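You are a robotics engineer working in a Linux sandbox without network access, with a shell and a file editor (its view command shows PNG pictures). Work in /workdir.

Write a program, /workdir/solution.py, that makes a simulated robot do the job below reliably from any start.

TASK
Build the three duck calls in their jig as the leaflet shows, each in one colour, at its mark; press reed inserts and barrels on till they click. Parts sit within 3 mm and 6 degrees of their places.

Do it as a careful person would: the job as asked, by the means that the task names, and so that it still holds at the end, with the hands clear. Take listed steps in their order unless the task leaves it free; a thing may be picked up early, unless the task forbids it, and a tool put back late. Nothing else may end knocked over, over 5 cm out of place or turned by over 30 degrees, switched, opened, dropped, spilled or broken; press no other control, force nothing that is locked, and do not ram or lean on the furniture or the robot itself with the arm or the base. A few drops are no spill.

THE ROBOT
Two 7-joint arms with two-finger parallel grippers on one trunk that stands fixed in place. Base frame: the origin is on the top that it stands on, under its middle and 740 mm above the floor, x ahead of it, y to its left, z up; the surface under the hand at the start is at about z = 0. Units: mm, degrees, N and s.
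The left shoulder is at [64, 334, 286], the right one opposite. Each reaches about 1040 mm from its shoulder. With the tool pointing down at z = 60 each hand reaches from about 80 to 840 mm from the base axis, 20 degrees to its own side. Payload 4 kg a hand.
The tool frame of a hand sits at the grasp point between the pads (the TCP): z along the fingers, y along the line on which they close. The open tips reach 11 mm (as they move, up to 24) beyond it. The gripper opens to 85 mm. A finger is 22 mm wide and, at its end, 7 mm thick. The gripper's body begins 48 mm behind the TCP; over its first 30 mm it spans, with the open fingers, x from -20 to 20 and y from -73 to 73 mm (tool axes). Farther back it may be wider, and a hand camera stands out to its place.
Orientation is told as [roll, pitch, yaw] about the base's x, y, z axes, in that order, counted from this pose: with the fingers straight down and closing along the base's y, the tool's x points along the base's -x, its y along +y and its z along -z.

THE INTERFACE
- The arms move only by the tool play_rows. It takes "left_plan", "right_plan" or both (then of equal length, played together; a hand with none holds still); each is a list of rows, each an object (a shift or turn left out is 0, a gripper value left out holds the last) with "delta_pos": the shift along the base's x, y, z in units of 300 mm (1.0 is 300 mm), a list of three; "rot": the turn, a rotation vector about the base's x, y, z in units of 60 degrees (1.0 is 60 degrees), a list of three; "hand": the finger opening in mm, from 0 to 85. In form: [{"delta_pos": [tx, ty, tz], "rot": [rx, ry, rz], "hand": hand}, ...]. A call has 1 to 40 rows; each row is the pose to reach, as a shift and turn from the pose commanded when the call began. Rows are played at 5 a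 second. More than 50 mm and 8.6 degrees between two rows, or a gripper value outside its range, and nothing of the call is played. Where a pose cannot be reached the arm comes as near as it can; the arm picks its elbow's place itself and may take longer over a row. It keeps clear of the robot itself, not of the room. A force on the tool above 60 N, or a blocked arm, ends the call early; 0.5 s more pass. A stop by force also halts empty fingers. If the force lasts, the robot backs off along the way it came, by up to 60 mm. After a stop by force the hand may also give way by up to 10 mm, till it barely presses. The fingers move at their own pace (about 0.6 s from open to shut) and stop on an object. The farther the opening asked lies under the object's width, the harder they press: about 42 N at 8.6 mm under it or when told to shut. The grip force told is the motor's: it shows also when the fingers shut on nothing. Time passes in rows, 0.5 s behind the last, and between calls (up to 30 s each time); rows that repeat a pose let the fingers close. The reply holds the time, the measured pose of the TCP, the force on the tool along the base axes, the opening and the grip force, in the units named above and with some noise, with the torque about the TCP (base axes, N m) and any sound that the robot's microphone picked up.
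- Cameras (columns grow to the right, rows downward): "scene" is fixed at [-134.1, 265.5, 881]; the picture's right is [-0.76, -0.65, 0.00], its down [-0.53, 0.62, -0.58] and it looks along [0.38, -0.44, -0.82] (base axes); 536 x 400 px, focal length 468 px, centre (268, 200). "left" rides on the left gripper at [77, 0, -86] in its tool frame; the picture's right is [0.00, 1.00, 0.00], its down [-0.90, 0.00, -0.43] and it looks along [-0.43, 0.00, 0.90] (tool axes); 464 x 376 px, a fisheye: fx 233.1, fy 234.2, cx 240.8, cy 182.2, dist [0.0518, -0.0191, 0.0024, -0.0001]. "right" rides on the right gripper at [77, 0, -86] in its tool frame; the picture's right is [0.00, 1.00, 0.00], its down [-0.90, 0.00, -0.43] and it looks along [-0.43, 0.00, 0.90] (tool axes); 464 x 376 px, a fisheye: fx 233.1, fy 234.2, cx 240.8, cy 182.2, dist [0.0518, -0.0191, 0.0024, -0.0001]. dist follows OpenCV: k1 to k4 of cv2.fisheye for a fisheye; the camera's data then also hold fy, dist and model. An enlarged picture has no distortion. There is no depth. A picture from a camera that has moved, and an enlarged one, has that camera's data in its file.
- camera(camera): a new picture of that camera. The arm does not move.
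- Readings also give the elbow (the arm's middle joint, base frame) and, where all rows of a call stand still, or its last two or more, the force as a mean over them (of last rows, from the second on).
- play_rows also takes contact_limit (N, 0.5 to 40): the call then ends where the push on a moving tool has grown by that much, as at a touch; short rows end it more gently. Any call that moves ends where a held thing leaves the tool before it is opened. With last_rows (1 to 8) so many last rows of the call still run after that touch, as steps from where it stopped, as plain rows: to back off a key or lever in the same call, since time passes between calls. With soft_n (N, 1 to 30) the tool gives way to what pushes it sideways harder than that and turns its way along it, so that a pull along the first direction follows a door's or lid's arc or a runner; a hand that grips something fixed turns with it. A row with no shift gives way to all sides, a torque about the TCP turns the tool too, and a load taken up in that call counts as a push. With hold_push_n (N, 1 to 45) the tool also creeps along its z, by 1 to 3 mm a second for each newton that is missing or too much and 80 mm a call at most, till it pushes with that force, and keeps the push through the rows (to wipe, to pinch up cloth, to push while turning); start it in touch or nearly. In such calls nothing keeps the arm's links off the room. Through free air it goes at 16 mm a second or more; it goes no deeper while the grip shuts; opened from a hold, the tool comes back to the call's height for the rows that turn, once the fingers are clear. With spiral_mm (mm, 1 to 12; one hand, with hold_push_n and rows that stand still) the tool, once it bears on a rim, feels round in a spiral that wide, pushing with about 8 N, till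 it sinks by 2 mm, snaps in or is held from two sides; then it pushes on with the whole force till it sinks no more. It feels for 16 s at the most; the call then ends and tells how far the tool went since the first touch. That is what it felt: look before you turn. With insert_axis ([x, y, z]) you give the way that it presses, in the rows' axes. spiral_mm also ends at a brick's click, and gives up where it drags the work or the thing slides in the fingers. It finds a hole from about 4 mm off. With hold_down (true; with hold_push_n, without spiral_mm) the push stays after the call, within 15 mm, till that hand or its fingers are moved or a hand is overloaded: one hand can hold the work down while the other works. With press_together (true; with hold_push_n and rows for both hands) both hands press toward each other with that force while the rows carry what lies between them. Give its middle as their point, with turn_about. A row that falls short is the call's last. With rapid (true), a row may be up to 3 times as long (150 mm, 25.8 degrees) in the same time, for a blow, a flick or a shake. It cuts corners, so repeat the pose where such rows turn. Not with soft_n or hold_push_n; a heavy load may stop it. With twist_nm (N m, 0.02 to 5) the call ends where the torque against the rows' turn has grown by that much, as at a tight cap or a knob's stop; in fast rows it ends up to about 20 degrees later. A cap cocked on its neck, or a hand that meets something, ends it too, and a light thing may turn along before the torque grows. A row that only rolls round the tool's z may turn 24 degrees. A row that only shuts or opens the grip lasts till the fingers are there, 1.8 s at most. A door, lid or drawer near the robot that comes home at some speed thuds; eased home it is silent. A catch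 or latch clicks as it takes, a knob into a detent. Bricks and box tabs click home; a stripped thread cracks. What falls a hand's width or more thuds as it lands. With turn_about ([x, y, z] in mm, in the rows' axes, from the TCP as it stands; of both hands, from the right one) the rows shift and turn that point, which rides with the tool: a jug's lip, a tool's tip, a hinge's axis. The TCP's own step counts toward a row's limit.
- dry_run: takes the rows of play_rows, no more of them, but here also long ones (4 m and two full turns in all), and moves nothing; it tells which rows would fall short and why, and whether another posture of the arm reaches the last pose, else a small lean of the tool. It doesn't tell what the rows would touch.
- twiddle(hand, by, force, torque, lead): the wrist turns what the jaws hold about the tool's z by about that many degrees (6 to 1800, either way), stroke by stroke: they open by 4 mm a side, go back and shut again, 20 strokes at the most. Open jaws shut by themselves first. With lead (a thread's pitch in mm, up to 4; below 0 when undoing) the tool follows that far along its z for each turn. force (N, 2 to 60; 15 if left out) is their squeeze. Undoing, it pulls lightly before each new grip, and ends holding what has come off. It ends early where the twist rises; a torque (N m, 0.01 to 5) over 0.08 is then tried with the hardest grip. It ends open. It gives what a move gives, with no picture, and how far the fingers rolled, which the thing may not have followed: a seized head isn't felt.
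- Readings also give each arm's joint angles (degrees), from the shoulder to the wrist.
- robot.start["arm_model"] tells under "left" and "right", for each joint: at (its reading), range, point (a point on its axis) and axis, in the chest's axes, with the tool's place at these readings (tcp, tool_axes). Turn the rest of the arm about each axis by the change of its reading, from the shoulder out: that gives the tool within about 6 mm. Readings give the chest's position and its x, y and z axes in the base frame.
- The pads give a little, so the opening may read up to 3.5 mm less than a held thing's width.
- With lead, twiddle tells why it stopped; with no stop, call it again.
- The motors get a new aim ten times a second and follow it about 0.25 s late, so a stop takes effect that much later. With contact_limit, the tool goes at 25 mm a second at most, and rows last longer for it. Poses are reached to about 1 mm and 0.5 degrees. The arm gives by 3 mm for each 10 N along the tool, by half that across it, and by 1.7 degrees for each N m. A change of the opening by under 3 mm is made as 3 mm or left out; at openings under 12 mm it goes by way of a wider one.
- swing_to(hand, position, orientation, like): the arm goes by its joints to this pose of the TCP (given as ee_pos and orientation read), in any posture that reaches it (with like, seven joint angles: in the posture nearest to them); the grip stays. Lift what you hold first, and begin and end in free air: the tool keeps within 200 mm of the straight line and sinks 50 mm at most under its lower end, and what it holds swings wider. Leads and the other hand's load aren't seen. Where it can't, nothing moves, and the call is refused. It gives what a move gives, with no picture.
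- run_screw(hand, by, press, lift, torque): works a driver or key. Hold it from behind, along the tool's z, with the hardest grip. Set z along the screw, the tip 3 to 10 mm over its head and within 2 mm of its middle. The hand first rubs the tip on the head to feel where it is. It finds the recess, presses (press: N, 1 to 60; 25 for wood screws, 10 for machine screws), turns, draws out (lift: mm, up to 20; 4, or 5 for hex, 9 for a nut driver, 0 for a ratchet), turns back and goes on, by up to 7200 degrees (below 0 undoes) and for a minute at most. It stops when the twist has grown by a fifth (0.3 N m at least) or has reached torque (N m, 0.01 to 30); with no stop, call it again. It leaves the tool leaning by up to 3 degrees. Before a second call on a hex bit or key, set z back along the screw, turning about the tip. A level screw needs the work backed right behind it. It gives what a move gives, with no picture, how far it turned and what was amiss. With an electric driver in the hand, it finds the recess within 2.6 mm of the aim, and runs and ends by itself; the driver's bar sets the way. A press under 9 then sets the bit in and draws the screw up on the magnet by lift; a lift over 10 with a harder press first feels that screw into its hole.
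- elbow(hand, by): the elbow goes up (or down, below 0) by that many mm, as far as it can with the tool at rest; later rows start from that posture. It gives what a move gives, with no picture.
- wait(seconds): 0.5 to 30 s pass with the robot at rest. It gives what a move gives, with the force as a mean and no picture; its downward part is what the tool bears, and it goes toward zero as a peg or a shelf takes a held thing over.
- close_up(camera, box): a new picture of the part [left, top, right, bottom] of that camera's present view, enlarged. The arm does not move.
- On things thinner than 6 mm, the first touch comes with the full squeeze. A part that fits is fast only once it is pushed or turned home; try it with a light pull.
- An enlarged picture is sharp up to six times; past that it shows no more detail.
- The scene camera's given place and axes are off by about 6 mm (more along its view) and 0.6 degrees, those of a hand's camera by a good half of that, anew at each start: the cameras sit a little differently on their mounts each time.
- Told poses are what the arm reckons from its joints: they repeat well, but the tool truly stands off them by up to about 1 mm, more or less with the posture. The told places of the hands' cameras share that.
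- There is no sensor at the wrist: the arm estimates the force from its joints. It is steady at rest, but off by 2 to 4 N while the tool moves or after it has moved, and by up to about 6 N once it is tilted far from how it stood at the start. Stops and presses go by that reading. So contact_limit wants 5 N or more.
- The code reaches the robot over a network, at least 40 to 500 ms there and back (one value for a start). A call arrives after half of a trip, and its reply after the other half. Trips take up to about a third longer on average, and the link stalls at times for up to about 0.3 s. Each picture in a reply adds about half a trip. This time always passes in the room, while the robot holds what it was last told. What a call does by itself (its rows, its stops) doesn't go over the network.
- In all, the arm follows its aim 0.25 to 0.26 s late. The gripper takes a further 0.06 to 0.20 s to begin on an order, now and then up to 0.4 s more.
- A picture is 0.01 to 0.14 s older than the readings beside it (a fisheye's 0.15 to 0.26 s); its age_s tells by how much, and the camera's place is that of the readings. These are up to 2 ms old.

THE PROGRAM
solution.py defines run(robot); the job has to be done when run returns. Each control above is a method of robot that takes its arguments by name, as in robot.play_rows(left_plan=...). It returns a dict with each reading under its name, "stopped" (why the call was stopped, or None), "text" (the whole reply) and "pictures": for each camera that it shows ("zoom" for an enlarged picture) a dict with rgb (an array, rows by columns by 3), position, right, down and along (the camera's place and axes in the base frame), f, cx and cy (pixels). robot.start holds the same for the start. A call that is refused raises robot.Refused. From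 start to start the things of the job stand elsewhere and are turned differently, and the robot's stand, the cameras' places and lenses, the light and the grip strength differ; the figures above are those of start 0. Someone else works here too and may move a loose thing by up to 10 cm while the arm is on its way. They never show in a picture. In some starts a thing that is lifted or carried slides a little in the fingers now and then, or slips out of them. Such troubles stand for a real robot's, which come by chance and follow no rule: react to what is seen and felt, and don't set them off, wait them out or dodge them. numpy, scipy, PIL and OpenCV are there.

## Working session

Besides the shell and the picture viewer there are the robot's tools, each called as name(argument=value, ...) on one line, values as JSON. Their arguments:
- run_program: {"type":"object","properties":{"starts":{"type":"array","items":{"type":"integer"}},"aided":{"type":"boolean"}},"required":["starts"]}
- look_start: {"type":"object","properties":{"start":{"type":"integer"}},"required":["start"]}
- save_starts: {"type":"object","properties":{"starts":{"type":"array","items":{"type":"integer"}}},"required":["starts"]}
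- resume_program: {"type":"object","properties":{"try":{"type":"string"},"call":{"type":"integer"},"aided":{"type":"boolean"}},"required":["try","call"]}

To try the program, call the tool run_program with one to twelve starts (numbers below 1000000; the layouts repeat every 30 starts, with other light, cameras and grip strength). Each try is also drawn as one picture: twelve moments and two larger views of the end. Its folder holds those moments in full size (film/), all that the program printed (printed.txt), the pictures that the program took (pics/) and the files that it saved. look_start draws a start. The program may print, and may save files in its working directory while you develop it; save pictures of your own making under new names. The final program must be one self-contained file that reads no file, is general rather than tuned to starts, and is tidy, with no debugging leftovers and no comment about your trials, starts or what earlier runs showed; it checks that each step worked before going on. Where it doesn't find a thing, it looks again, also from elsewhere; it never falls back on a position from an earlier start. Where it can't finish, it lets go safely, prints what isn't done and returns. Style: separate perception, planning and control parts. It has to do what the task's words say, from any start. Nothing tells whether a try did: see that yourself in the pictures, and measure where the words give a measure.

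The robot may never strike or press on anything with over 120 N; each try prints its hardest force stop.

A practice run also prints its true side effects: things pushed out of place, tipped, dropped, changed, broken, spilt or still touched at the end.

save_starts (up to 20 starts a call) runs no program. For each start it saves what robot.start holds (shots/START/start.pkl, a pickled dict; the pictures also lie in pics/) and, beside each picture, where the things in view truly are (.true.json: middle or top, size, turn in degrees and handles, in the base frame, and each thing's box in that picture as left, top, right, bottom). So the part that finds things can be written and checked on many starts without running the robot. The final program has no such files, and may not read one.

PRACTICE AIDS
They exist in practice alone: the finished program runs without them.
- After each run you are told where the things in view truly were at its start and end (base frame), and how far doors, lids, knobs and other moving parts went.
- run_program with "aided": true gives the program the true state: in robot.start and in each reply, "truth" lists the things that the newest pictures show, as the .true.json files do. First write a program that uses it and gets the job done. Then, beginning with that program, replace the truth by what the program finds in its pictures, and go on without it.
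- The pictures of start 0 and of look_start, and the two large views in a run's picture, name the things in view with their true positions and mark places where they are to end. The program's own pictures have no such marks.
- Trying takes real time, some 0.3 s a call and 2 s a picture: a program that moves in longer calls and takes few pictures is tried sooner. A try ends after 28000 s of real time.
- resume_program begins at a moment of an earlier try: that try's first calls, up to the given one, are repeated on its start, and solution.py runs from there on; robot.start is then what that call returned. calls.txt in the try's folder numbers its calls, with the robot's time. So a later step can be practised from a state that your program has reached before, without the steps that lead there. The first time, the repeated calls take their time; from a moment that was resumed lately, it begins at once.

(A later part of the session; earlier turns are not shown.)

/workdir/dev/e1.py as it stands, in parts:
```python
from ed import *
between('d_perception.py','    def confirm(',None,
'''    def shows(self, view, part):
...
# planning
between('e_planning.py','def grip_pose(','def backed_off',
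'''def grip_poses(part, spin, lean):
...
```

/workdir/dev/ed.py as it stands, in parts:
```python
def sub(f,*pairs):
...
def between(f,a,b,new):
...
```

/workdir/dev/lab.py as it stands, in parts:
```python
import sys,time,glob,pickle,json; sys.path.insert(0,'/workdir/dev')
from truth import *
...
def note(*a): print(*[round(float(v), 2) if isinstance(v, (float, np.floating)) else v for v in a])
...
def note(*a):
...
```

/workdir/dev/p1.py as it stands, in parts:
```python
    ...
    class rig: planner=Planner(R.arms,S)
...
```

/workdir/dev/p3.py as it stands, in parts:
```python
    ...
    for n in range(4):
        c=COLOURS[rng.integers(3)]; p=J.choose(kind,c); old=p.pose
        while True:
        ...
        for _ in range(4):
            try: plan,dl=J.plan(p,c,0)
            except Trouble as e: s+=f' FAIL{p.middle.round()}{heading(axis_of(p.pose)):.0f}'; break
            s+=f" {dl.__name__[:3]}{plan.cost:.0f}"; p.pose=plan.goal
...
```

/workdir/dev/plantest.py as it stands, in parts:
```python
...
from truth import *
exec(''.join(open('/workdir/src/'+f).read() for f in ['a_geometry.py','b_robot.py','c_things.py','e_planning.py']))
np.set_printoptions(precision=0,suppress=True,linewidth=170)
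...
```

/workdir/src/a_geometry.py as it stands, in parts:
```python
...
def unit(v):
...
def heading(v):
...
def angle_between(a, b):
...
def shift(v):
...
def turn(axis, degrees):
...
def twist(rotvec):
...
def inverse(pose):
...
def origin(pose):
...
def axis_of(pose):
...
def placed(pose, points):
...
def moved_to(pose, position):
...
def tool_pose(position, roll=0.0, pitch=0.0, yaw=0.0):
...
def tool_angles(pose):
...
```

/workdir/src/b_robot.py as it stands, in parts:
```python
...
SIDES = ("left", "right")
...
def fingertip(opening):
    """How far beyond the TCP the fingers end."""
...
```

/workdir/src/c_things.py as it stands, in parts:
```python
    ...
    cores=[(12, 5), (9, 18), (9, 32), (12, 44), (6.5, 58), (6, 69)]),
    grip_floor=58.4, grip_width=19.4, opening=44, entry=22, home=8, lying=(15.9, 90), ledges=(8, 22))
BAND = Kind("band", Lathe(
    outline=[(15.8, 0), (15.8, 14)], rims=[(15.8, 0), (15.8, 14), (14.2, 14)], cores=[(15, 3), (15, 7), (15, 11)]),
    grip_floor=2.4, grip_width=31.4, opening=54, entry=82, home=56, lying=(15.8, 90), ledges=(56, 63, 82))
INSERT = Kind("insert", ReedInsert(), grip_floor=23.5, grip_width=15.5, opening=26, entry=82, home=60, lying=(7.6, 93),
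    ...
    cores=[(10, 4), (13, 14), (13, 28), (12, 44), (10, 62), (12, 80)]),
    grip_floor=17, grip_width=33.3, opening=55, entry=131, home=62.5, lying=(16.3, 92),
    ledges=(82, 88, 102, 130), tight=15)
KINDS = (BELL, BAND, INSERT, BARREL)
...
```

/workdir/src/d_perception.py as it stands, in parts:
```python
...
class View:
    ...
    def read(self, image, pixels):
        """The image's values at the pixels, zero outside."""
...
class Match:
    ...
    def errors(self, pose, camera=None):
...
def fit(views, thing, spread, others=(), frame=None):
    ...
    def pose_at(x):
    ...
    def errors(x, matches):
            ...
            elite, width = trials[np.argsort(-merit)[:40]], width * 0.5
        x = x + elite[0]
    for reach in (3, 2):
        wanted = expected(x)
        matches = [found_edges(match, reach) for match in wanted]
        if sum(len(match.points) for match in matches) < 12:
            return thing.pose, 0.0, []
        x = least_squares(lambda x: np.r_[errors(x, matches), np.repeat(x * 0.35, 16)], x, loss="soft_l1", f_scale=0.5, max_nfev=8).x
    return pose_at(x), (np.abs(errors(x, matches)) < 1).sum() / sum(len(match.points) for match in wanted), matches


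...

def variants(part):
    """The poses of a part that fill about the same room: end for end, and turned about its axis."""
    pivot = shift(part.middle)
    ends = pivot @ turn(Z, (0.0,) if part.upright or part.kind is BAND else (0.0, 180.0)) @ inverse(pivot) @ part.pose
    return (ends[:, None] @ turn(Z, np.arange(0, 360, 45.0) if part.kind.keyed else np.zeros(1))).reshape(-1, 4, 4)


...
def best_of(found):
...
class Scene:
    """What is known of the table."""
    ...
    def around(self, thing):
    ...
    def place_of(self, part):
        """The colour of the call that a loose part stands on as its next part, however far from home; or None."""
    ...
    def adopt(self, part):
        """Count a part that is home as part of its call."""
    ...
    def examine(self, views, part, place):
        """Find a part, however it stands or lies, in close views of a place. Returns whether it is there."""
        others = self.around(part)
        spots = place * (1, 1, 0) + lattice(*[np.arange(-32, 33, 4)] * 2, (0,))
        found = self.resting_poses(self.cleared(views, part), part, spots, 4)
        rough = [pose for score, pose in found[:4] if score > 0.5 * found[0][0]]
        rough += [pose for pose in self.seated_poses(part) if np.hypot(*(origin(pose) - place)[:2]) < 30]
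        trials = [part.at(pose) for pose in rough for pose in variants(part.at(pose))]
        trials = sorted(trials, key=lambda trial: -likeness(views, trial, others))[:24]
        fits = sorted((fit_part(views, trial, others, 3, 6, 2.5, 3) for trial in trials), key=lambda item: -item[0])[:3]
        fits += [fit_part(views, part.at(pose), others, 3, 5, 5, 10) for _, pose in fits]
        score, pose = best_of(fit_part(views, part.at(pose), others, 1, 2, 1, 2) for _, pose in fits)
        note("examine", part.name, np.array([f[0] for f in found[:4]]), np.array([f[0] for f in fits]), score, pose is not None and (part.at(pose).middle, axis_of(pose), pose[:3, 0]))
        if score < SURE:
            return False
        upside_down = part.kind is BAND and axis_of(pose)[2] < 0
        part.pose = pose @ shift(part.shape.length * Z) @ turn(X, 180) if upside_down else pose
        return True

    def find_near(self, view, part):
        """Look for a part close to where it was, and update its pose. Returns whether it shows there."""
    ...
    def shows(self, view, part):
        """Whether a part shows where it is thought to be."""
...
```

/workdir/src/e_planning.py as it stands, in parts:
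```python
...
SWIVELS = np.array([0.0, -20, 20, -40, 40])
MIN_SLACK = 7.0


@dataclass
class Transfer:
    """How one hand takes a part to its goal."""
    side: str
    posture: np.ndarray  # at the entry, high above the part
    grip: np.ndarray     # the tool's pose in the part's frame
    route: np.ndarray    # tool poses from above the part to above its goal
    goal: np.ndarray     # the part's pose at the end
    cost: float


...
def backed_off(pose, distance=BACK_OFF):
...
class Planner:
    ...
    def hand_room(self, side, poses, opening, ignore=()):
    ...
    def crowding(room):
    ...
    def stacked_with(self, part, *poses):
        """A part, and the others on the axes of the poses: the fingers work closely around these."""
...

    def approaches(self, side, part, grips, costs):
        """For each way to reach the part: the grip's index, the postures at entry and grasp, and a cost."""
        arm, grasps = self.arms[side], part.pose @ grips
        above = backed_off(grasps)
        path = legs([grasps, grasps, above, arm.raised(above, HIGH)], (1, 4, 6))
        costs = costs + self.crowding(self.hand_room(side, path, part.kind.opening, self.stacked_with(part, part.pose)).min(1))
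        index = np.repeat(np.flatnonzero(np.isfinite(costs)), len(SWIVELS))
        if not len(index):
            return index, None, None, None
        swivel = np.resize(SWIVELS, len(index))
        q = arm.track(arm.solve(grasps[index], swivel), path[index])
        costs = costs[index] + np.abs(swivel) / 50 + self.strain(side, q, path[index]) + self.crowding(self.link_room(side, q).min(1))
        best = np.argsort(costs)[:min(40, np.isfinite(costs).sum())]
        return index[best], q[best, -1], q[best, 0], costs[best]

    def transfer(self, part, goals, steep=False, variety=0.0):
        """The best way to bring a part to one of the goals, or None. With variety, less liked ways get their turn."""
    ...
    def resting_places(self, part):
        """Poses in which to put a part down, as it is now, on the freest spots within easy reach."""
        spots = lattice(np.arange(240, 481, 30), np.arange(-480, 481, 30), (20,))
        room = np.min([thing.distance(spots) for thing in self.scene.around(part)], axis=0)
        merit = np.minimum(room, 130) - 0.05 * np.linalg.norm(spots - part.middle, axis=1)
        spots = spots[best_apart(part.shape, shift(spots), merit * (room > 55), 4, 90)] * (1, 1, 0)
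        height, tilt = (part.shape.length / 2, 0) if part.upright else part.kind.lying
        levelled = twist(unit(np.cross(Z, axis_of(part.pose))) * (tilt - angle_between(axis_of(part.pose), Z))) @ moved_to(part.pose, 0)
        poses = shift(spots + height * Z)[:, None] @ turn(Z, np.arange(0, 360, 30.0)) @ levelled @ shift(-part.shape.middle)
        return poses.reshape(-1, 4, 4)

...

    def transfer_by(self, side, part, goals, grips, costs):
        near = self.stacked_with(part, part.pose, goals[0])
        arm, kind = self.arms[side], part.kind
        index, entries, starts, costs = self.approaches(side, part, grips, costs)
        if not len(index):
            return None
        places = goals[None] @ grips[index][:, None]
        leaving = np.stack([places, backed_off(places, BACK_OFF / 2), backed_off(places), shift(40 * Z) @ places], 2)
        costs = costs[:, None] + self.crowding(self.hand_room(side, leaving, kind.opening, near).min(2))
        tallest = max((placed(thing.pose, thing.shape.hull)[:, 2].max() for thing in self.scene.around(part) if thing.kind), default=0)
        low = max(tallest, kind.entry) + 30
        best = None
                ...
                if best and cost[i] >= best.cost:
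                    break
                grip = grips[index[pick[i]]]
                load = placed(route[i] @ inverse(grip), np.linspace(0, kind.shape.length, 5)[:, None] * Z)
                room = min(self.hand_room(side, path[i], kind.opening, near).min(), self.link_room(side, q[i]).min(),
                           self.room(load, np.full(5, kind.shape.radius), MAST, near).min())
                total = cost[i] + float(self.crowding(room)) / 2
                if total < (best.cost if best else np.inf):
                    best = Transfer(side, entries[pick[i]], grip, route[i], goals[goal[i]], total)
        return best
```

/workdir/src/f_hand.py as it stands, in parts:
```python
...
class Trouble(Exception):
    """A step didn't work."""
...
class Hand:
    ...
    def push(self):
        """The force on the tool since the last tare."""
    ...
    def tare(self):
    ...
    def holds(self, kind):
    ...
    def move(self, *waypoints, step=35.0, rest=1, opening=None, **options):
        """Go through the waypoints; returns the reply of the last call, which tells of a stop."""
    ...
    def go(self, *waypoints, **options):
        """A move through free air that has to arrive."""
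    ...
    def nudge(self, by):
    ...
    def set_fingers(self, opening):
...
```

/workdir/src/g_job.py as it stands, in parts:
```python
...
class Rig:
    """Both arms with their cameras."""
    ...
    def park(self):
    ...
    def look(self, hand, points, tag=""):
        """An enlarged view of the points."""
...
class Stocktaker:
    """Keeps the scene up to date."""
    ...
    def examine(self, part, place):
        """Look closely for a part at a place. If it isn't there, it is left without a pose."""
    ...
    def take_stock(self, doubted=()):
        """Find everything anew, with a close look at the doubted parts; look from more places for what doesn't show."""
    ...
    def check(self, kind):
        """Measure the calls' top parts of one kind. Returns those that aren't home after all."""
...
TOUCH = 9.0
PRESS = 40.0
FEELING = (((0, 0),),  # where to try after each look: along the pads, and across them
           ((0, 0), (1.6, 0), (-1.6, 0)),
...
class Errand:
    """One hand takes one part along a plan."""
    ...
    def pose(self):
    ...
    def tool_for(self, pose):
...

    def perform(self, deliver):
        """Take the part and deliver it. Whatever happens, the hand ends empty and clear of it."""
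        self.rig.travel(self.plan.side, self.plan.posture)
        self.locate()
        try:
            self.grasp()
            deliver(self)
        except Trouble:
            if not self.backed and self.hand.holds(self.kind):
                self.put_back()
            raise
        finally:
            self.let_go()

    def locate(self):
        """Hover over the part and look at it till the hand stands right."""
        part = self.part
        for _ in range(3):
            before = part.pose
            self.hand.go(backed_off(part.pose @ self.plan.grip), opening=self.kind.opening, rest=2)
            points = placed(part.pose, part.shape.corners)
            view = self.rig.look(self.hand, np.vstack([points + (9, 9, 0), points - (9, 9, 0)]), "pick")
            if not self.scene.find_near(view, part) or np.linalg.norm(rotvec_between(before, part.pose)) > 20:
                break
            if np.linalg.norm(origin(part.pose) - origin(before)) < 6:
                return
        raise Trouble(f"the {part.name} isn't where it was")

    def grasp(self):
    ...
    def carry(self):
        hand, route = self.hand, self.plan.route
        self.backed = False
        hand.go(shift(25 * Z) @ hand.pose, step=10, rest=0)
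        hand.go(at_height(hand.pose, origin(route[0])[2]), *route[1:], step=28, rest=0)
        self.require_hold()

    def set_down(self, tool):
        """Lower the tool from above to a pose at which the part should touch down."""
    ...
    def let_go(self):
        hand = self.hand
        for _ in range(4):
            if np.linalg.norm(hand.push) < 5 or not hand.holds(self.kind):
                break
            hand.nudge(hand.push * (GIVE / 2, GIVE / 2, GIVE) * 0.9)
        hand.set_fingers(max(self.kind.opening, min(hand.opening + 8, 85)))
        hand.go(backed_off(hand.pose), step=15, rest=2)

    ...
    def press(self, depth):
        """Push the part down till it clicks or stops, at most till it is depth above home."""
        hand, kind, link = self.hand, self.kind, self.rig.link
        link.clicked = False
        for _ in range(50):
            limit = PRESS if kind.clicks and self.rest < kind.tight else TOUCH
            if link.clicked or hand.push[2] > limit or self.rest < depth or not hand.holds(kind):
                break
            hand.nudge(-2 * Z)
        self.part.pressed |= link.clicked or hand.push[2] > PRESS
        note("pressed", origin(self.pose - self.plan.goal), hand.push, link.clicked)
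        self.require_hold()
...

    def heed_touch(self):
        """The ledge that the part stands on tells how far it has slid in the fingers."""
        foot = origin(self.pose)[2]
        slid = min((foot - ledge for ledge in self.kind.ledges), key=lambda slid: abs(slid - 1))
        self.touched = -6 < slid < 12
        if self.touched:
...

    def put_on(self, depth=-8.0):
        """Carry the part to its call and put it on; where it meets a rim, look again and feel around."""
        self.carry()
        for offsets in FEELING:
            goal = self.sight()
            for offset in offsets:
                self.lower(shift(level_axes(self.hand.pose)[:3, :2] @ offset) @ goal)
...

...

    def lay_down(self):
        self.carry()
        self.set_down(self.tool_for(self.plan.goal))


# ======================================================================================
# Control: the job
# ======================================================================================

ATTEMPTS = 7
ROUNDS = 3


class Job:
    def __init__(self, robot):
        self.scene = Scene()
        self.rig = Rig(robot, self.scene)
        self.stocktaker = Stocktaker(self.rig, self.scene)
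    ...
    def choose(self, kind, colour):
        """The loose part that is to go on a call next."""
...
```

run_program(starts=[17,18,19], aided=true)

```text
start 17: the program ran to its end; ended at 1596 s after 746 calls; force stops 0; side effects: none; picture: runs/025_start17/film.png
truly, at the start (base frame, mm): orange call bell middle [472.0, 157.0, 37.0], turned -143.0 degrees; brass band middle [414.0, -11.0, 7.0], turned -139.0 degrees; green call bell middle [297.0, 422.0, 37.0], turned 86.0 degrees; brass band middle [394.0, -92.0, 7.0], turned 103.0 degrees; white call bell middle [423.0, 513.0, 37.0], turned -7.0 degrees; brass band middle [252.0, 124.0, 7.0], turned -107.0 degrees; orange reed insert middle [458.0, 276.0, 39.0], turned -66.0 degrees; orange call barrel middle [517.0, 20.0, 16.0], turned -146.0 degrees; green reed insert middle [438.0, 320.0, 39.0], turned -66.0 degrees; green call barrel middle [179.0, -200.0, 16.0], turned -167.0 degrees; white reed insert middle [418.0, 364.0, 39.0], turned -66.0 degrees; white call barrel middle [287.0, -169.0, 16.0], turned 6.0 degrees; reed block middle [438.0, 320.0, 10.0], turned -66.0 degrees; duck call set leaflet middle [659.0, 185.0, 133.0], turned -90.0 degrees
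truly, at the end (base frame, mm): orange call bell middle [359.0, 270.0, 45.0], turned -144.0 degrees; brass band middle [357.0, 184.0, 63.0], turned -139.0 degrees; green call bell middle [357.0, 184.0, 45.0], turned 86.0 degrees; brass band middle [358.0, 99.0, 63.0], turned 102.0 degrees; white call bell middle [358.0, 99.0, 45.0], turned 8.0 degrees; brass band middle [359.0, 271.0, 63.0], turned -107.0 degrees; orange reed insert middle [359.0, 270.0, 95.0], turned -90.0 degrees; orange call barrel middle [359.0, 270.0, 106.0], turned 91.0 degrees; green reed insert middle [357.0, 184.0, 95.0], turned -90.0 degrees; green call barrel middle [358.0, 184.0, 105.0], turned -139.0 degrees; white reed insert middle [358.0, 99.0, 95.0], turned -90.0 degrees; white call barrel middle [357.0, 99.0, 105.0], turned -150.0 degrees
white call: the brass band isn't between the fingers

start 18: the program ran to its end; ended at 2583 s after 1245 calls; force stops 0; side effects: none; picture: runs/025_start18/film.png
truly, at the start (base frame, mm): orange call bell middle [194.0, 334.0, 37.0], turned 123.0 degrees; brass band middle [259.0, -208.0, 7.0], turned -117.0 degrees; green call bell middle [450.0, -31.0, 37.0], turned 35.0 degrees; brass band middle [162.0, -352.0, 7.0], turned -115.0 degrees; white call bell middle [179.0, 146.0, 37.0], turned -156.0 degrees; brass band middle [97.0, -156.0, 7.0], turned 35.0 degrees; orange reed insert middle [467.0, 49.0, 39.0], turned -74.0 degrees; orange call barrel middle [343.0, -220.0, 16.0], turned 173.0 degrees; green reed insert middle [454.0, 95.0, 39.0], turned -74.0 degrees; green call barrel middle [355.0, -292.0, 16.0], turned 13.0 degrees; white reed insert middle [441.0, 141.0, 39.0], turned -74.0 degrees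; white call barrel middle [377.0, -518.0, 16.0], turned 129.0 degrees; reed block middle [454.0, 95.0, 10.0], turned -74.0 degrees; duck call set leaflet middle [628.0, -65.0, 133.0], turned -90.0 degrees
truly, at the end (base frame, mm): orange call bell middle [359.0, 21.0, 45.0], turned 123.0 degrees; brass band middle [359.0, 21.0, 63.0], turned -116.0 degrees; green call bell middle [358.0, -65.0, 45.0], turned 35.0 degrees; brass band middle [358.0, -151.0, 63.0], turned -85.0 degrees; white call bell middle [358.0, -151.0, 45.0], turned -157.0 degrees; brass band middle [358.0, -65.0, 63.0], turned 36.0 degrees; orange reed insert middle [359.0, 21.0, 95.0], turned -90.0 degrees; orange call barrel middle [343.0, -220.0, 16.0], turned 173.0 degrees; green reed insert middle [358.0, -65.0, 95.0], turned -90.0 degrees; green call barrel middle [358.0, -65.0, 105.0], turned 149.0 degrees; white reed insert middle [358.0, -151.0, 95.0], turned -90.0 degrees; white call barrel middle [358.0, -151.0, 105.0], turned 179.0 degrees
orange call: no way was found to bring the orange barrel to the jig
orange call: no way was found to bring the orange barrel to the jig
orange call: no way was found to bring the orange barrel to the jig
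orange call: no way was found to bring the orange barrel to the jig
orange call: no way was found to bring the orange barrel to the jig
orange call: no way was found to bring the orange barrel to the jig
orange call: no way was found to bring the orange barrel to the jig
Not done: the orange call lacks its barrel.

start 19: the program ran to its end; ended at 1376 s after 730 calls; force stops 0; side effects: none; picture: runs/025_start19/film.png
truly, at the start (base frame, mm): orange call bell middle [310.0, 258.0, 37.0], turned -29.0 degrees; brass band middle [187.0, -193.0, 7.0], turned 19.0 degrees; green call bell middle [490.0, 79.0, 37.0], turned 69.0 degrees; brass band middle [266.0, -191.0, 7.0], turned 56.0 degrees; white call bell middle [110.0, -45.0, 37.0], turned -50.0 degrees; brass band middle [315.0, -421.0, 7.0], turned 117.0 degrees; orange reed insert middle [491.0, 194.0, 39.0], turned -89.0 degrees; orange call barrel middle [438.0, -191.0, 16.0], turned -93.0 degrees; green reed insert middle [491.0, 242.0, 39.0], turned -89.0 degrees; green call barrel middle [374.0, -313.0, 16.0], turned -86.0 degrees; white reed insert middle [491.0, 290.0, 39.0], turned -89.0 degrees; white call barrel middle [239.0, 28.0, 16.0], turned 87.0 degrees; duck call set leaflet middle [659.0, -91.0, 133.0], turned -91.0 degrees; reed block middle [491.0, 242.0, 10.0], turned -89.0 degrees
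truly, at the end (base frame, mm): orange call bell middle [357.0, 70.0, 45.0], turned -28.0 degrees; brass band middle [357.0, -15.0, 63.0], turned 12.0 degrees; green call bell middle [357.0, -15.0, 45.0], turned 69.0 degrees; brass band middle [357.0, 71.0, 63.0], turned 57.0 degrees; white call bell middle [358.0, -101.0, 45.0], turned -51.0 degrees; brass band middle [358.0, -101.0, 63.0], turned 129.0 degrees; orange reed insert middle [357.0, 70.0, 95.0], turned -90.0 degrees; orange call barrel middle [357.0, 70.0, 106.0], turned 180.0 degrees; green reed insert middle [357.0, -15.0, 95.0], turned -90.0 degrees; green call barrel middle [357.0, -15.0, 105.0], turned -180.0 degrees; white reed insert middle [358.0, -101.0, 95.0], turned -90.0 degrees; white call barrel middle [358.0, -100.0, 105.0], turned 169.0 degrees
green call: the brass band isn't between the fingers
```

```bash
cd /workdir; python3 dev/summ.py 025
```

```text
17 belL2|belL4|belL0|banR2|banR2|banR1 T|banR1|insR5|insL5|insL3|barL2|barL8:lay_down|barL9|barL4
     TROUBLE 684.2 the brass band isn't between the fingers
18 belR2|belR0|belR0|banL1|banL1|banL4|insL4|insL4|insL3 T|barR13|barL4:lay_down|barL1:lay_down|barL4
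     TROUBLE 974.8 no way was found to bring the orange barrel to the jig
     TROUBLE 1145.0 no way was found to bring the orange barrel to the jig
     TROUBLE 1318.5 no way was found to bring the orange barrel to the jig
     TROUBLE 1490.5 no way was found to bring the orange barrel to the jig
     TROUBLE 1665.2 no way was found to bring the orange barrel to the jig
     TROUBLE 1838.6 no way was found to bring the orange barrel to the jig
     TROUBLE 2014.3 no way was found to bring the orange barrel to the jig
19 belR0|belL0|belL0|banL1|banL1 T|banL1|banR4|insL4|insL4|insL2|barR2|barR3|barL6:lay_down|barL5
     TROUBLE 511.2 the brass band isn't between the fingers
```

```bash
cd /workdir; for s in 17 19; do grep -B12 -A28 "TROUBLE" runs/025_start$s/notes.txt | grep -v -E '^(orange|green|white|brass) (bell|band|barrel) |^leaflet|^block|heard.*None stopped|^slot|^home' | cut -c1-200 | tail -n +6; done; for s in 17 18 19; do awk '/^== .*barrel/{p=1} /check/{p=0} p' runs/025_start$s/notes.txt | grep -E '^(==|held|jig|bell|lowered|pressed)' | cut -c1-130; done
```

```text
pic 92 done t 657.3
done 1.35
== brass band right 0.99 put_on [0. 0. 0.] [0.   0.   0.11]
pic 93 pick t 669.0
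near brass band 1.0 [ 0.   -0.48  0.  ] [0. 0. 0.]
grip 0.0 [ 0.1  -0.31  0.76] [1.1 1.6 0.5]
TROUBLE 684.2 the brass band isn't between the fingers
pic 142 block t 843.0
pic 146 study brass band t 887.5
examine brass band [0.83 0.46 0.2  0.18] [1.24 0.65 1.28 0.63] 1.25 (array([ 482.03, -123.17,    6.13]), array([0.  , 0.02, 1.  ]), array([ 0.99, -0.16,  0.  ]))
== brass band right 1.34 put_on [ -0.48  -0.83 -63.34] [  0.     0.   -54.09]
pic 150 pick t 922.9
near brass band 1.26 [-0.26 -0.25  0.  ] [ 0.  0. -0.]
grip 31.9 [-0.09  0.91  0.33] [ 0.4 -0.6 -0.4]
pic 151 hover t 941.0
held 0.56[ 0.4 -0.1  0. ] 0.62[ 0.1 -0.1  0.3] 0.54[ 0.1 -0.1  0.4] 0.11[-0.1  0.1 -3.9]
jig [-0.25 -0.47 -0.08]
bell 0.69 [-0.12 -0.52 -0.08]
lowered [-0.1  -0.02 -0.35] [-0.3  2.2  0.4]
pic 85 done t 489.4
done 1.08
== brass band left 1.17 put_on [ 0.  0. 90.] [ 0.    0.   89.96]
pic 86 pick t 498.1
near brass band 1.05 [-0.05 -1.46  0.  ] [0. 0. 0.]
grip 0.0 [-0.28 -0.6   0.06] [ 0.3 -0.6 -2.5]
TROUBLE 511.2 the brass band isn't between the fingers
pic 135 block t 636.2
pic 139 study brass band t 677.8
examine brass band [0.87 0.45] [1.25 0.64 1.27 0.59] 1.27 (array([ 315.04, -420.18,    6.96]), array([-0.,  0.,  1.]), array([ 0.98, -0.22,  0.  ]))
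examine brass band [0.76 0.46] [1.31 0.69 1.34 0.65] 1.33 (array([ 122.47, -187.47,    6.16]), array([0.01, 0.  , 1.  ]), array([ 0.97,  0.25, -0.01]))
== brass band left 1.27 put_on [   0.     -0.84 -174.58] [  0.    0.  170.8]
pic 147 pick t 746.8
near brass band 1.08 [-0.54 -0.03  0.  ] [-0.  0. -0.]
grip 32.0 [-0.59 -0.82  0.  ] [0.  0.  0.1]
pic 148 hover t 762.9
held 0.48[ 0.3 -0.   0. ] 0.50[ 0.1 -0.   0.3] 0.50[ 0.  -0.1  0.3] 0.04[-0.  -0.1 -9. ]
jig [ 0.54 -0.52 -0.23]
bell 0.57 [ 0.75 -0.77 -0.23]
== orange barrel left 2.12 put_on [  -0.     47.   -146.29] [ -0.   -45.   -89.89]
held 0.67[ 0.7  0.1 -0. ] 0.60[ 0.2  0.1 -0.3] 0.37[-0.   0.2 -4.7] 0.35[ 0.   0.2 -5.1]
jig [0.07 0.37 0.6 ]
bell 0.55 [0.56 1.06 0.6 ]
lowered [ 0.37 -0.16 14.77] [1.5 0.2 0.5]
pressed [0.43 0.66 1.12] [ 2.4 -1.7 13.3] True
== green barrel left 7.78 lay_down [  -0.      2.   -167.12] [ -0.     2.   132.88]
== green barrel left 9.25 put_on [  0.    35.84 132.19] [  0.   -55.    30.12]
held 0.62[ 0.1  0.1 -0.1] 0.57[ 0.1  0.1 -0.5] 0.59[ 0.1  0.1 -0.5] 0.24[-0.   0.1 -7.3]
jig [ 0.3  -0.14 -0.45]
bell 0.57 [ 0.77 -0.09 -0.45]
lowered [ 0.04 -0.65 15.13] [1.3 0.1 1.8]
pressed [1.63 0.28 0.14] [-0.7  1.  11.5] True
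== white barrel left 4.23 put_on [-0.   37.    5.95] [  0.   -55.    30.11]
held 0.57[0.8 0.2 0. ] 0.55[0.1 0.1 0.1] 0.36[ 0.   0.4 -6.7] 0.37[ 0.1  0.3 -6.8]
jig [ 0.22 -0.06 -0.39]
bell 0.78 [ 0.37  0.35 -0.39]
lowered [-0.39 -0.66 14.82] [ 0.2  0.6 -0.7]
pressed [ 0.11 -0.07 -0.29] [-0.2 -1.  11.5] True
== green barrel right 12.96 put_on [   0.    -27.   -166.69] [  0.    65.   149.91]
held 0.54[-0.4 -0.  -0.1] 0.53[-0.3 -0.  -0.3] 0.51[-0.4 -0.  -0.4] 0.19[-0.5  0.2 -2.8]
jig [0. 0. 0.]
bell 1.0 [-0.06 -0.05  0.  ]
lowered [ 0.45  0.19 15.17] [-0.7  0.2 -1.1]
pressed [ 0.99 -0.2  -0.11] [-0.9 -0.3 11.4] True
== white barrel left 3.82 lay_down [ -0.  47. 130.] [ -0.  47. 130.]
== white barrel left 0.74 lay_down [  0.    45.91 129.55] [  0.    47.   129.55]
== white barrel left 4.46 put_on [ -0.    46.58 129.  ] [  0.   -45.    -0.08]
held 0.63[ 1. -0.  0.] 0.54[ 0.3 -0.1  0.2] 0.59[ 0.2 -0.1 -0.1] 0.42[ 0.1 -0.1 -2.2]
jig [0.62 0.2  0.03]
bell 0.74 [0.43 0.14 0.03]
lowered [ 0.08 -0.14 14.53] [-0.4 -0.3  0.6]
pressed [ 1.44 -0.79  0.15] [-1.1  1.5 11.5] True
== orange barrel right 1.71 put_on [ -0.    47.   -92.28] [ -0.   -45.    -0.04]
held 0.65[0.8 0.2 0.1] 0.66[0.2 0.2 0.3] 0.23[-0.1  0.3 -4.7] 0.20[-0.   0.3 -5. ]
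jig [0.43 1.56 0.48]
bell 0.63 [0.45 1.51 0.48]
lowered [ 0.1   0.27 14.83] [-1.4  0.2  1.6]
pressed [1.01 2.1  1.12] [-1.8 -1.2 12.4] True
== green barrel right 3.05 put_on [ -0.    47.   -86.33] [ -0.   -45.    -0.04]
held 0.62[1.1 0.3 0.1] 0.60[0.2 0.2 0.6] 0.17[-0.  -0.1 -5. ] 0.18[-0.  -0.  -5.4]
jig [0.81 1.56 0.29]
bell 0.5 [0.88 0.84 0.29]
lowered [ 0.24 -0.13 15.06] [1.8 0.5 2.2]
pressed [1.34 1.29 0.22] [ 1.1 -1.7 14.3] True
== white barrel left 5.62 lay_down [-0.    2.   87.09] [-0.    2.   87.09]
== white barrel left 4.56 put_on [ 0.   26.48 86.8 ] [  0.   -65.    -0.05]
held 0.57[ 1.6 -0.2  0.1] 0.64[ 0.3 -0.1  0.1] 0.34[ 0.1 -0.1 -4.6] 0.29[ 0.  -0.1 -7. ]
jig [0.02 0.   0.  ]
bell 0.74 [ 0.1  -0.87  0.  ]
lowered [-0.19 -0.06 14.85] [-0.6 -0.6 -1.4]
pressed [ 1.13 -1.25  0.47] [-1.1  2.6 11.3] True
```

```bash
cd /workdir/dev; cat > /tmp/e.py <<'EOF'
import sys; sys.path.insert(0,'/workdir/dev')
from ed import *
sub('c_things.py',("grip_width=19.4, opening=44","grip_width=19.4, opening=40"),("grip_width=31.4, opening=54","grip_width=31.4, opening=45"),("grip_width=33.3, opening=55","grip_width=33.3, opening=46"))
sub('d_perception.py',("""    return pose_at(x), (np.abs(errors(x, matches)) < 1).sum() / sum(len(match.points) for match in wanted), matches
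""","""    count = max(sum(len(match.points) for match in wanted), 50 * len(views))
    return pose_at(x), (np.abs(errors(x, matches)) < 1).sum() / count, matches
"""),
("""def variants(part):""","""def settled(part):
    \"\"\"The pose of a part that rests on the table, and stands or lies over the same spot as this one.\"\"\"
    height, tilt = (part.shape.length / 2, 0) if part.upright else part.kind.lying
    axis = axis_of(part.pose)
    levelled = twist(unit(np.cross(Z, axis)) * (tilt - angle_between(axis, Z))) @ part.pose
    return moved_to(levelled, part.middle * (1, 1, 0) + height * Z) @ shift(-part.shape.middle)


def variants(part):"""),
("""        part.pose = pose @ shift(part.shape.length * Z) @ turn(X, 180) if upside_down else pose
""","""        part.pose = pose @ shift(part.shape.length * Z) @ turn(X, 180) if upside_down else pose
        if np.abs(placed(settled(part), part.shape.core) - placed(part.pose, part.shape.core)).max() < 2.5:
            part.pose = settled(part)
"""))
sub('e_planning.py',("""    goal: np.ndarray     # the part's pose at the end
""","""    goal: np.ndarray     # the part's pose at the end
    opening: float       # of the fingers on the way to the part and away from it
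"""),
("MIN_SLACK = 7.0\n","MIN_SLACK = 7.0\nROLLS = ((8, 32), (2, 20), (-4, 10))  # how far behind a part's top the fingertips touch it, and their stroke\n"),
("def approaches(self, side, part, grips, costs):","def approaches(self, side, part, grips, costs, opening):"),
("self.hand_room(side, path, part.kind.opening, self.stacked_with(part, part.pose))","self.hand_room(side, path, opening, self.stacked_with(part, part.pose))"),
("self.approaches(side, part, grips, costs)","self.approaches(side, part, grips, costs, kind.opening)"),
("goals[goal[i]], total)","goals[goal[i]], kind.opening, total)"))
between('e_planning.py',"        height, tilt = (part.shape.length / 2, 0) if part.upright","    def transfer_by",'''        poses = shift(spots)[:, None] @ turn(Z, np.arange(0, 360, 30.0)) @ shift(-part.middle * (1, 1, 0)) @ settled(part)
        return poses.reshape(-1, 4, 4)

    def supposing(self, part, pose, plan):
        """The result of some planning, if a part were at another pose."""
        actual, part.pose = part.pose, pose
        result, part.pose = plan(), actual
        return result

    def detour(self, part, goals, variety=0.0):
        """A way to put a part down somewhere from where it can be brought to the goals, or None."""
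        places, found = self.resting_places(part), []
        while len(places) and len(found) < 4:
            plan = self.transfer(part, places, False, variety) or self.transfer(part, places, True, variety)
            if plan is None:
                break
            onward = self.supposing(part, plan.goal, lambda: self.transfer(part, goals))
            if onward:
                found.append((-plan.cost - 2 * onward.cost, plan))
            alike = (np.linalg.norm(origin(places - plan.goal), axis=1) < 85) & (angle_between(axis_of(places), axis_of(plan.goal)) < 50)
            places = places[~alike]
        return best_of(found)[1]

    def stroke(self, part, way):
        """The best way to roll a lying part along a level direction under the shut fingertips, or None."""
        behind, length, yaw, lean = np.array([(*roll, *pose) for roll in ROLLS for pose in itertools.product((0, 180), (0, -20, 20, -35, 35))]).T
        tips = part.middle + part.shape.radius * Z - behind[:, None] * way
        touches = shift(tips) @ tool_pose(np.zeros(3), roll=lean, yaw=heading(way) + yaw) @ shift(-fingertip(0) * Z)
        ends = shift(length[:, None] * way) @ touches
        found = []
        for side in SIDES:
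            room = self.hand_room(side, np.stack([ends, backed_off(ends)], 1), 0, [part]).min(1)
            costs = self.crowding(room) + np.abs(lean) / 10 - length / 5
            index, entries, _, costs = self.approaches(side, part, inverse(part.pose) @ touches, costs, 0)
            for i in index[:1]:
                route, goal = np.array([touches[i], ends[i]]), shift(length[i] / 2 * way) @ part.pose
                found.append(Transfer(side, entries[0], inverse(part.pose) @ touches[i], route, goal, 0, costs[0]))
        return min(found, key=lambda plan: plan.cost, default=None)

    def roll(self, part, goals):
        """A stroke that rolls a lying part towards the nearest place where it can be taken, or None."""
        aside = unit(np.cross(Z, axis_of(part.pose)))
        for distance, way in itertools.product((16, 32, 48, 80), (aside, -aside)):
            poses = shift(np.arange(8, distance + 1, 8)[:, None] * way) @ part.pose
            if min(thing.distance(placed(poses, part.shape.core)).min() for thing in self.scene.around(part)) > 2:
                onward = self.supposing(part, poses[-1], lambda: self.transfer(part, goals) or self.detour(part, goals))
                if onward and (plan := self.stroke(part, way)):
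                    return plan
        return None

''')
sub('g_job.py',("""        try:
            self.grasp()
            deliver(self)
""","""        try:
            deliver(self)
"""),("opening=self.kind.opening, rest=2)","opening=self.plan.opening, rest=2)"),
("hand.set_fingers(max(self.kind.opening,","hand.set_fingers(max(self.plan.opening,"),
("""        hand, route = self.hand, self.plan.route
        self.backed = False
""","""        hand, route = self.hand, self.plan.route
        self.backed = False
"""),
("""        \"\"\"Carry the part to its call and put it on; where it meets a rim, look again and feel around.\"\"\"
        self.carry()
""","""        \"\"\"Carry the part to its call and put it on; where it meets a rim, look again and feel around.\"\"\"
        if self.held is None:
            self.grasp()
        self.carry()
"""),
("""        foot = origin(self.pose)
        turned =""","""        self.grasp()
        foot = origin(self.pose)
        turned ="""),
("""    def lay_down(self):
        self.carry()
        self.set_down(self.tool_for(self.plan.goal))
""","""    def lay_down(self):
        self.grasp()
        self.carry()
        self.set_down(self.tool_for(self.plan.goal))

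    def roll_aside(self):
        hand, touch = self.hand, self.part.pose @ self.plan.grip
        hand.go(backed_off(touch, 20), shift(8 * Z) @ touch, step=12)
        hand.tare()
        if not hand.move(shift(-6 * Z) @ touch, step=2, contact_limit=5)["stopped"]:
            raise Trouble(f"the {self.part.name} isn't under the fingertips")
        hand.nudge(-1.5 * Z)
        note("roll", origin(hand.pose - touch), hand.push)
        hand.move(shift(origin(self.plan.route[1] - self.plan.route[0])) @ hand.pose, step=3, rest=2)
        note("rolled", origin(hand.pose - touch), hand.push)
        hand.go(shift(10 * Z) @ hand.pose, step=3)
"""),
("""            if link.clicked or hand.push[2] > limit or self.rest < depth or not hand.holds(kind):
""","""            if hand.push[2] > (SEATING if link.clicked else limit) or self.rest < depth or not hand.holds(kind):
"""),("PRESS = 40.0\n","SEATING = 15.0\nPRESS = 40.0\n"))
between('g_job.py',"ATTEMPTS = 7",None,'''STEPS = 10    # errands for one part, before the other calls get their turn
TROUBLES = 3  # the same for errands that go wrong
ROUNDS = 4


class Job:
    def __init__(self, robot):
        self.scene = Scene()
        self.rig = Rig(robot, self.scene)
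        self.stocktaker = Stocktaker(self.rig, self.scene)
        self.up_to_date = False
        self.doubted = []

    def waiting(self, kind):
        """The colours of the calls whose next part is of this kind."""
        return [colour for colour, call in self.scene.calls.items() if len(call) == KINDS.index(kind)]

    def candidates(self, kind, colour):
        """The loose parts that can go on a call next, the nearest first."""
        parts = [part for part in self.scene.loose if part.kind is kind and part.colour in (colour, "brass") and part.pose is not None]
        return sorted(parts, key=lambda part: np.linalg.norm(part.middle - origin(self.scene.home(kind, colour))))

    def options(self, part, colour, variety):
        """Errands that bring a part nearer to its place, the most direct first: a plan or None, and what is done."""
        planner, kind, home = self.rig.planner, part.kind, self.scene.home(part.kind, colour)
        goals = home[None] if kind.keyed and part.upright else home @ turn(Z, np.arange(0, 360, 30.0))
        if kind.clicks and self.scene.place_of(part):
            yield from ((planner.transfer(part, goals, steep, variety), Errand.press_home) for steep in (False, True))
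            return
        action = Errand.stand_on if kind.keyed and not part.upright else Errand.put_on
        yield planner.transfer(part, goals, False, variety), action
        yield planner.detour(part, goals, variety), Errand.lay_down
        if not part.upright:
            yield planner.roll(part, goals), Errand.roll_aside
        yield planner.transfer(part, goals, True, variety), action

    def advance(self, kind, colour, variety):
        """Bring a call's next part home, or nearer to it. Returns whether there was a way."""
        options = ((part, *option) for part in self.candidates(kind, colour) for option in self.options(part, colour, variety))
        part, plan, action = next((option for option in options if option[1]), (None,) * 3)
        if plan is None:
            note("TROUBLE no way", kind.name, colour, len(self.candidates(kind, colour)))
            return False
        self.doubted = [other for other in self.scene.loose if other.name == part.name]
        note("==", part.name, plan.side, plan.cost, action.__name__, tool_angles(part.pose @ plan.grip), tool_angles(plan.goal @ plan.grip))
        errand = Errand(self.rig, self.scene, part, plan)
        errand.perform(action)
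        part.pose = plan.goal
        if action in (Errand.put_on, Errand.press_home):
            if self.scene.shows(self.rig.look(errand.hand, placed(part.pose, part.shape.corners * 1.3), "done"), part):
                self.scene.adopt(part)
            if part in self.scene.loose:
                raise Trouble(f"the {part.name} isn't home")
        else:
            self.stocktaker.examine(part, part.middle)
            if part.pose is None:
                raise Trouble(f"the {part.name} isn't where it was left")
        return True

    def build(self, kind, colour, patience):
        """Give a call its next part; after any trouble, take stock and try again."""
        troubles = 0
        for _ in range(STEPS):
            try:
                if not self.up_to_date:
                    self.stocktaker.take_stock(self.doubted)
                    self.up_to_date = True
                if colour not in self.waiting(kind) or troubles == TROUBLES or not self.advance(kind, colour, 2.0 * (troubles + patience)):
                    return
            except Trouble as trouble:
                print(f"{colour} call: {trouble}")
                note("TROUBLE", self.rig.link.readings["clock"], trouble)
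                self.up_to_date, troubles = False, min(troubles + 1, TROUBLES)

    def stage(self, kind):
        """One step of the leaflet, for all the calls that are ready for it."""
        for patience in range(ROUNDS):
            for colour in self.waiting(kind):
                self.build(kind, colour, patience)
            self.doubted = self.stocktaker.check(kind)
            if not self.waiting(kind):
                return
            note("TROUBLE check", [p.name for p in self.doubted])
            self.up_to_date = False

    def work(self):
        try:
            self.rig.park()
            for kind in KINDS:
                self.stage(kind)
            self.rig.park()
        except Trouble as trouble:
            print(trouble)
        for colour, call in self.scene.calls.items():
            if len(call) < len(KINDS):
                print(f"Not done: the {colour} call lacks its {', '.join(kind.name for kind in KINDS[len(call):])}.")


def run(robot):
    Job(robot).work()
''')
sub('g_job.py',("def perform(self, deliver):","def perform(self, action):"),("            deliver(self)","            action(self)"),("Take the part and deliver it.","Go to the part and act on it."))
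EOF
python3 /tmp/e.py; sh ../src/build.sh
cat >> lab.py <<'EOF'
def first_plan(J,k,c):
    return next(((p,*o) for p in J.candidates(k,c) for o in J.options(p,c,0) if o[0]),(None,)*3)
EOF
python3 - <<'EOF'
s=open('/workdir/dev/p1.py').read()
i=s.index("            for _ in range(3):"); s=s[:i]+'''            for _ in range(7):
                p,plan,dl=first_plan(J,k,c)
                if p is None: out.append('FAIL '+k.name); p=J.candidates(k,c)[0]; S.calls[c].append(p); break
                out.append(f"{k.name[:3]}{plan.side[0]}{plan.cost:.0f}"+('' if dl is Errand.put_on else f"({dl.__name__} {tool_angles(p.pose@plan.grip).round()})")); p.pose=plan.goal
                if dl is Errand.put_on: S.calls[c].append(p); break
    print(s,*out,round(time.time()-t0))
'''
open('/workdir/dev/p1.py','w').write(s)
s=open('/workdir/dev/p3.py').read()
s=s.replace("p=J.choose(kind,c)","p=J.candidates(kind,c)[0]").replace("""            try: plan,dl=J.plan(p,c,0)
            except Trouble as e: s+=""","""            plan,dl=next((o for o in J.options(p,c,0) if o[0]),(None,None))
            if plan is None: s+=""").replace("for _ in range(4):","for _ in range(8):")
open('/workdir/dev/p3.py','w').write(s)
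EOF
python3 p1.py 023_start10 025_start18 025_start19 025_start17 023_start13 023_start11 023_start14 023_start15; python3 p3.py 0 024_start17 023_start11 023_start13 023_start15 023_start10 | tr '|' '\n' | grep -E 'FAIL|rol'
```

```text
10 belr2 bell1 bell11(lay_down [   0.  -45. -122.]) bell2 banr3 banl3 banl2 insl7 insl6 insl5 barl2 barl1(roll_aside [-35.   0.  60.]) barl-1(roll_aside [-20.   0.  60.]) barr9 barl9 17
18 belr2 belr0 belr0 banl2 banl1 banl4 insl4 insl4 insl3 barl-5(roll_aside [ 0.  0. 83.]) barl6 barr15 barl4(lay_down [ -0.  47. 129.]) barr4 13
19 belr0 bell0 bell1 banl2 banl2 banr4 insl4 insl4 insl2 barr2 barr3 barr6(lay_down [-0.  2. 87.]) barr1 14
17 bell2 bell4 bell0 banr2 banr2 banr1 insr5 insl4 insl3 barl2 barl8(lay_down [  -0.    2. -167.]) barl3 barr4 12
13 belr0 belr0 bell0 banr1 banl4 banr11 insl4 insr4 insr4 barr9 barl6 barr6 6
11 bell0 bell0 belr2 banr1 banr1 banr3 insl4 insl4 insr3 barl7 barr7 barr3 6
14 belr0 belr0 belr1 banr1 banr1 banl1 insl4 insl4 insl2 barl4 barl5(lay_down [  -0.   17. -105.]) barl2 barr9 13
15 bell0 belr0 belr4 banr1 banl1 banl3 insl4 insl4 insl2 barr2 barr13 barr7 7
 ban g189 FAIL[120. 405.  16.]-77 1s
17 bar g19 FAIL[301. 356.  16.]179 2s 
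 bel g4 rol-6 put2 1s
 ban g9 rol0 rol-4 put3 2s
 ins g0 FAIL[ 534. -238.    8.]-53 0s 
15 bar g4 rol-6 put6 1s 
 bel g5 FAIL[380.  78.  16.]-139 0s 
 ban g11 rol-6 lay8 put2 13s 
```

run_program(starts=[18,10,20,21], aided=true)

```text
start 18: the program ran to its end; ended at 1421 s after 651 calls; force stops 0; side effects: none; picture: runs/026_start18/film.png
truly, at the start (base frame, mm): orange call bell middle [194.0, 334.0, 37.0], turned 123.0 degrees; brass band middle [259.0, -208.0, 7.0], turned -117.0 degrees; green call bell middle [450.0, -31.0, 37.0], turned 35.0 degrees; brass band middle [162.0, -352.0, 7.0], turned -115.0 degrees; white call bell middle [179.0, 146.0, 37.0], turned -156.0 degrees; brass band middle [97.0, -156.0, 7.0], turned 35.0 degrees; orange reed insert middle [467.0, 49.0, 39.0], turned -74.0 degrees; orange call barrel middle [343.0, -220.0, 16.0], turned 173.0 degrees; green reed insert middle [454.0, 95.0, 39.0], turned -74.0 degrees; green call barrel middle [355.0, -292.0, 16.0], turned 13.0 degrees; white reed insert middle [441.0, 141.0, 39.0], turned -74.0 degrees; white call barrel middle [377.0, -518.0, 16.0], turned 129.0 degrees; reed block middle [454.0, 95.0, 10.0], turned -74.0 degrees; duck call set leaflet middle [628.0, -65.0, 133.0], turned -90.0 degrees
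truly, at the end (base frame, mm): orange call bell middle [358.0, 19.0, 45.0], turned 123.0 degrees; brass band middle [358.0, 20.0, 63.0], turned -117.0 degrees; green call bell middle [358.0, -65.0, 45.0], turned 36.0 degrees; brass band middle [357.0, -150.0, 63.0], turned -85.0 degrees; white call bell middle [357.0, -150.0, 45.0], turned -157.0 degrees; brass band middle [357.0, -65.0, 63.0], turned 36.0 degrees; orange reed insert middle [358.0, 19.0, 95.0], turned -90.0 degrees; orange call barrel middle [358.0, 20.0, 105.0], turned 11.0 degrees; green reed insert middle [358.0, -65.0, 95.0], turned -89.0 degrees; green call barrel middle [358.0, -65.0, 105.0], turned 150.0 degrees; white reed insert middle [357.0, -150.0, 95.0], turned -91.0 degrees; white call barrel middle [358.0, -150.0, 105.0], turned -45.0 degrees

start 10: the program ran to its end; ended at 1920 s after 891 calls; force stops 0; side effects: none; picture: runs/026_start10/film.png
truly, at the start (base frame, mm): orange call bell middle [103.0, 209.0, 37.0], turned -26.0 degrees; brass band middle [226.0, -75.0, 7.0], turned 124.0 degrees; green call bell middle [450.0, 299.0, 37.0], turned 38.0 degrees; brass band middle [309.0, -72.0, 7.0], turned 17.0 degrees; white call bell middle [75.0, 423.0, 37.0], turned -32.0 degrees; brass band middle [302.0, -165.0, 7.0], turned 124.0 degrees; orange reed insert middle [333.0, 322.0, 39.0], turned -115.0 degrees; orange call barrel middle [390.0, -280.0, 16.0], turned 135.0 degrees; green reed insert middle [353.0, 365.0, 39.0], turned -115.0 degrees; green call barrel middle [95.0, -218.0, 16.0], turned -30.0 degrees; white reed insert middle [374.0, 409.0, 39.0], turned -115.0 degrees; white call barrel middle [418.0, 47.0, 16.0],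 turned 32.0 degrees; duck call set leaflet middle [607.0, 144.0, 133.0], turned -92.0 degrees; reed block middle [353.0, 365.0, 10.0], turned -115.0 degrees
truly, at the end (base frame, mm): orange call bell middle [309.0, 221.0, 45.0], turned -26.0 degrees; brass band middle [307.0, 136.0, 63.0], turned 135.0 degrees; green call bell middle [308.0, 135.0, 45.0], turned 49.0 degrees; brass band middle [309.0, 220.0, 63.0], turned 17.0 degrees; white call bell middle [307.0, 49.0, 45.0], turned -32.0 degrees; brass band middle [307.0, 49.0, 63.0], turned 124.0 degrees; orange reed insert middle [309.0, 221.0, 95.0], turned -90.0 degrees; orange call barrel middle [309.0, 221.0, 105.0], turned 61.0 degrees; green reed insert middle [308.0, 135.0, 95.0], turned -89.0 degrees; green call barrel middle [307.0, 135.0, 105.0], turned -105.0 degrees; white reed insert middle [307.0, 49.0, 95.0], turned -91.0 degrees; white call barrel middle [307.0, 49.0, 105.0], turned -150.0 degrees
green call: the green barrel isn't under the fingertips

start 20: the program ran to its end; ended at 1556 s after 782 calls; force stops 0; side effects: none; picture: runs/026_start20/film.png
truly, at the start (base frame, mm): orange call bell middle [169.0, 67.0, 37.0], turned -114.0 degrees; brass band middle [435.0, -70.0, 7.0], turned -87.0 degrees; green call bell middle [452.0, 85.0, 37.0], turned 65.0 degrees; brass band middle [268.0, -333.0, 7.0], turned 156.0 degrees; white call bell middle [305.0, 77.0, 37.0], turned -171.0 degrees; brass band middle [163.0, -343.0, 7.0], turned 114.0 degrees; orange reed insert middle [382.0, 31.0, 39.0], turned -94.0 degrees; orange call barrel middle [426.0, -208.0, 16.0], turned -125.0 degrees; green reed insert middle [386.0, 79.0, 39.0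], turned -94.0 degrees; green call barrel middle [151.0, -128.0, 16.0], turned 135.0 degrees; white reed insert middle [389.0, 127.0, 39.0], turned -94.0 degrees; white call barrel middle [416.0, -319.0, 16.0], turned 30.0 degrees; reed block middle [385.0, 79.0, 10.0], turned -94.0 degrees; duck call set leaflet middle [615.0, -164.0, 133.0], turned -90.0 degrees
truly, at the end (base frame, mm): orange call bell middle [308.0, -30.0, 45.0], turned -114.0 degrees; brass band middle [308.0, -29.0, 63.0], turned -91.0 degrees; green call bell middle [308.0, -116.0, 45.0], turned 175.0 degrees; brass band middle [309.0, -116.0, 63.0], turned 158.0 degrees; white call bell middle [308.0, -201.0, 45.0], turned -170.0 degrees; brass band middle [308.0, -201.0, 63.0], turned 144.0 degrees; orange reed insert middle [308.0, -30.0, 95.0], turned -90.0 degrees; orange call barrel middle [308.0, -30.0, 105.0], turned 139.0 degrees; green reed insert middle [308.0, -116.0, 95.0], turned -90.0 degrees; green call barrel middle [308.0, -116.0, 105.0], turned 168.0 degrees; white reed insert middle [308.0, -201.0, 95.0], turned -90.0 degrees; white call barrel middle [308.0, -201.0, 105.0], turned -87.0 degrees
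green call: the left hand ended 41 mm short: stopped in row 15 (left hand): the held thing left the tool; the commanded pose is now the measured one

start 21: the program ran to its end; ended at 1112 s after 616 calls; force stops 0; side effects: none; picture: runs/026_start21/film.png
truly, at the start (base frame, mm): orange call bell middle [460.0, 163.0, 37.0], turned 112.0 degrees; brass band middle [215.0, 101.0, 7.0], turned 49.0 degrees; green call bell middle [268.0, 298.0, 37.0], turned 117.0 degrees; brass band middle [273.0, -205.0, 7.0], turned -20.0 degrees; white call bell middle [335.0, 275.0, 37.0], turned -140.0 degrees; brass band middle [489.0, 50.0, 7.0], turned 73.0 degrees; orange reed insert middle [494.0, 239.0, 39.0], turned -88.0 degrees; orange call barrel middle [465.0, -112.0, 16.0], turned 60.0 degrees; green reed insert middle [492.0, 287.0, 39.0], turned -88.0 degrees; green call barrel middle [268.0, -5.0, 16.0], turned -81.0 degrees; white reed insert middle [490.0, 335.0, 39.0], turned -88.0 degrees; white call barrel middle [463.0, -267.0, 16.0], turned -126.0 degrees; reed block middle [492.0, 287.0, 10.0], turned -88.0 degrees; duck call set leaflet middle [640.0, 124.0, 133.0], turned -90.0 degrees
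truly, at the end (base frame, mm): orange call bell middle [358.0, 170.0, 45.0], turned 111.0 degrees; brass band middle [359.0, 171.0, 63.0], turned 49.0 degrees; green call bell middle [358.0, 85.0, 45.0], turned 116.0 degrees; brass band middle [359.0, -1.0, 63.0], turned -19.0 degrees; white call bell middle [359.0, -1.0, 45.0], turned -140.0 degrees; brass band middle [358.0, 85.0, 63.0], turned 74.0 degrees; orange reed insert middle [358.0, 170.0, 95.0], turned -90.0 degrees; orange call barrel middle [359.0, 170.0, 105.0], turned 90.0 degrees; green reed insert middle [358.0, 85.0, 95.0], turned -89.0 degrees; green call barrel middle [358.0, 85.0, 105.0], turned 169.0 degrees; white reed insert middle [359.0, -1.0, 95.0], turned -90.0 degrees; white call barrel middle [359.0, -1.0, 105.0], turned -60.0 degrees
```

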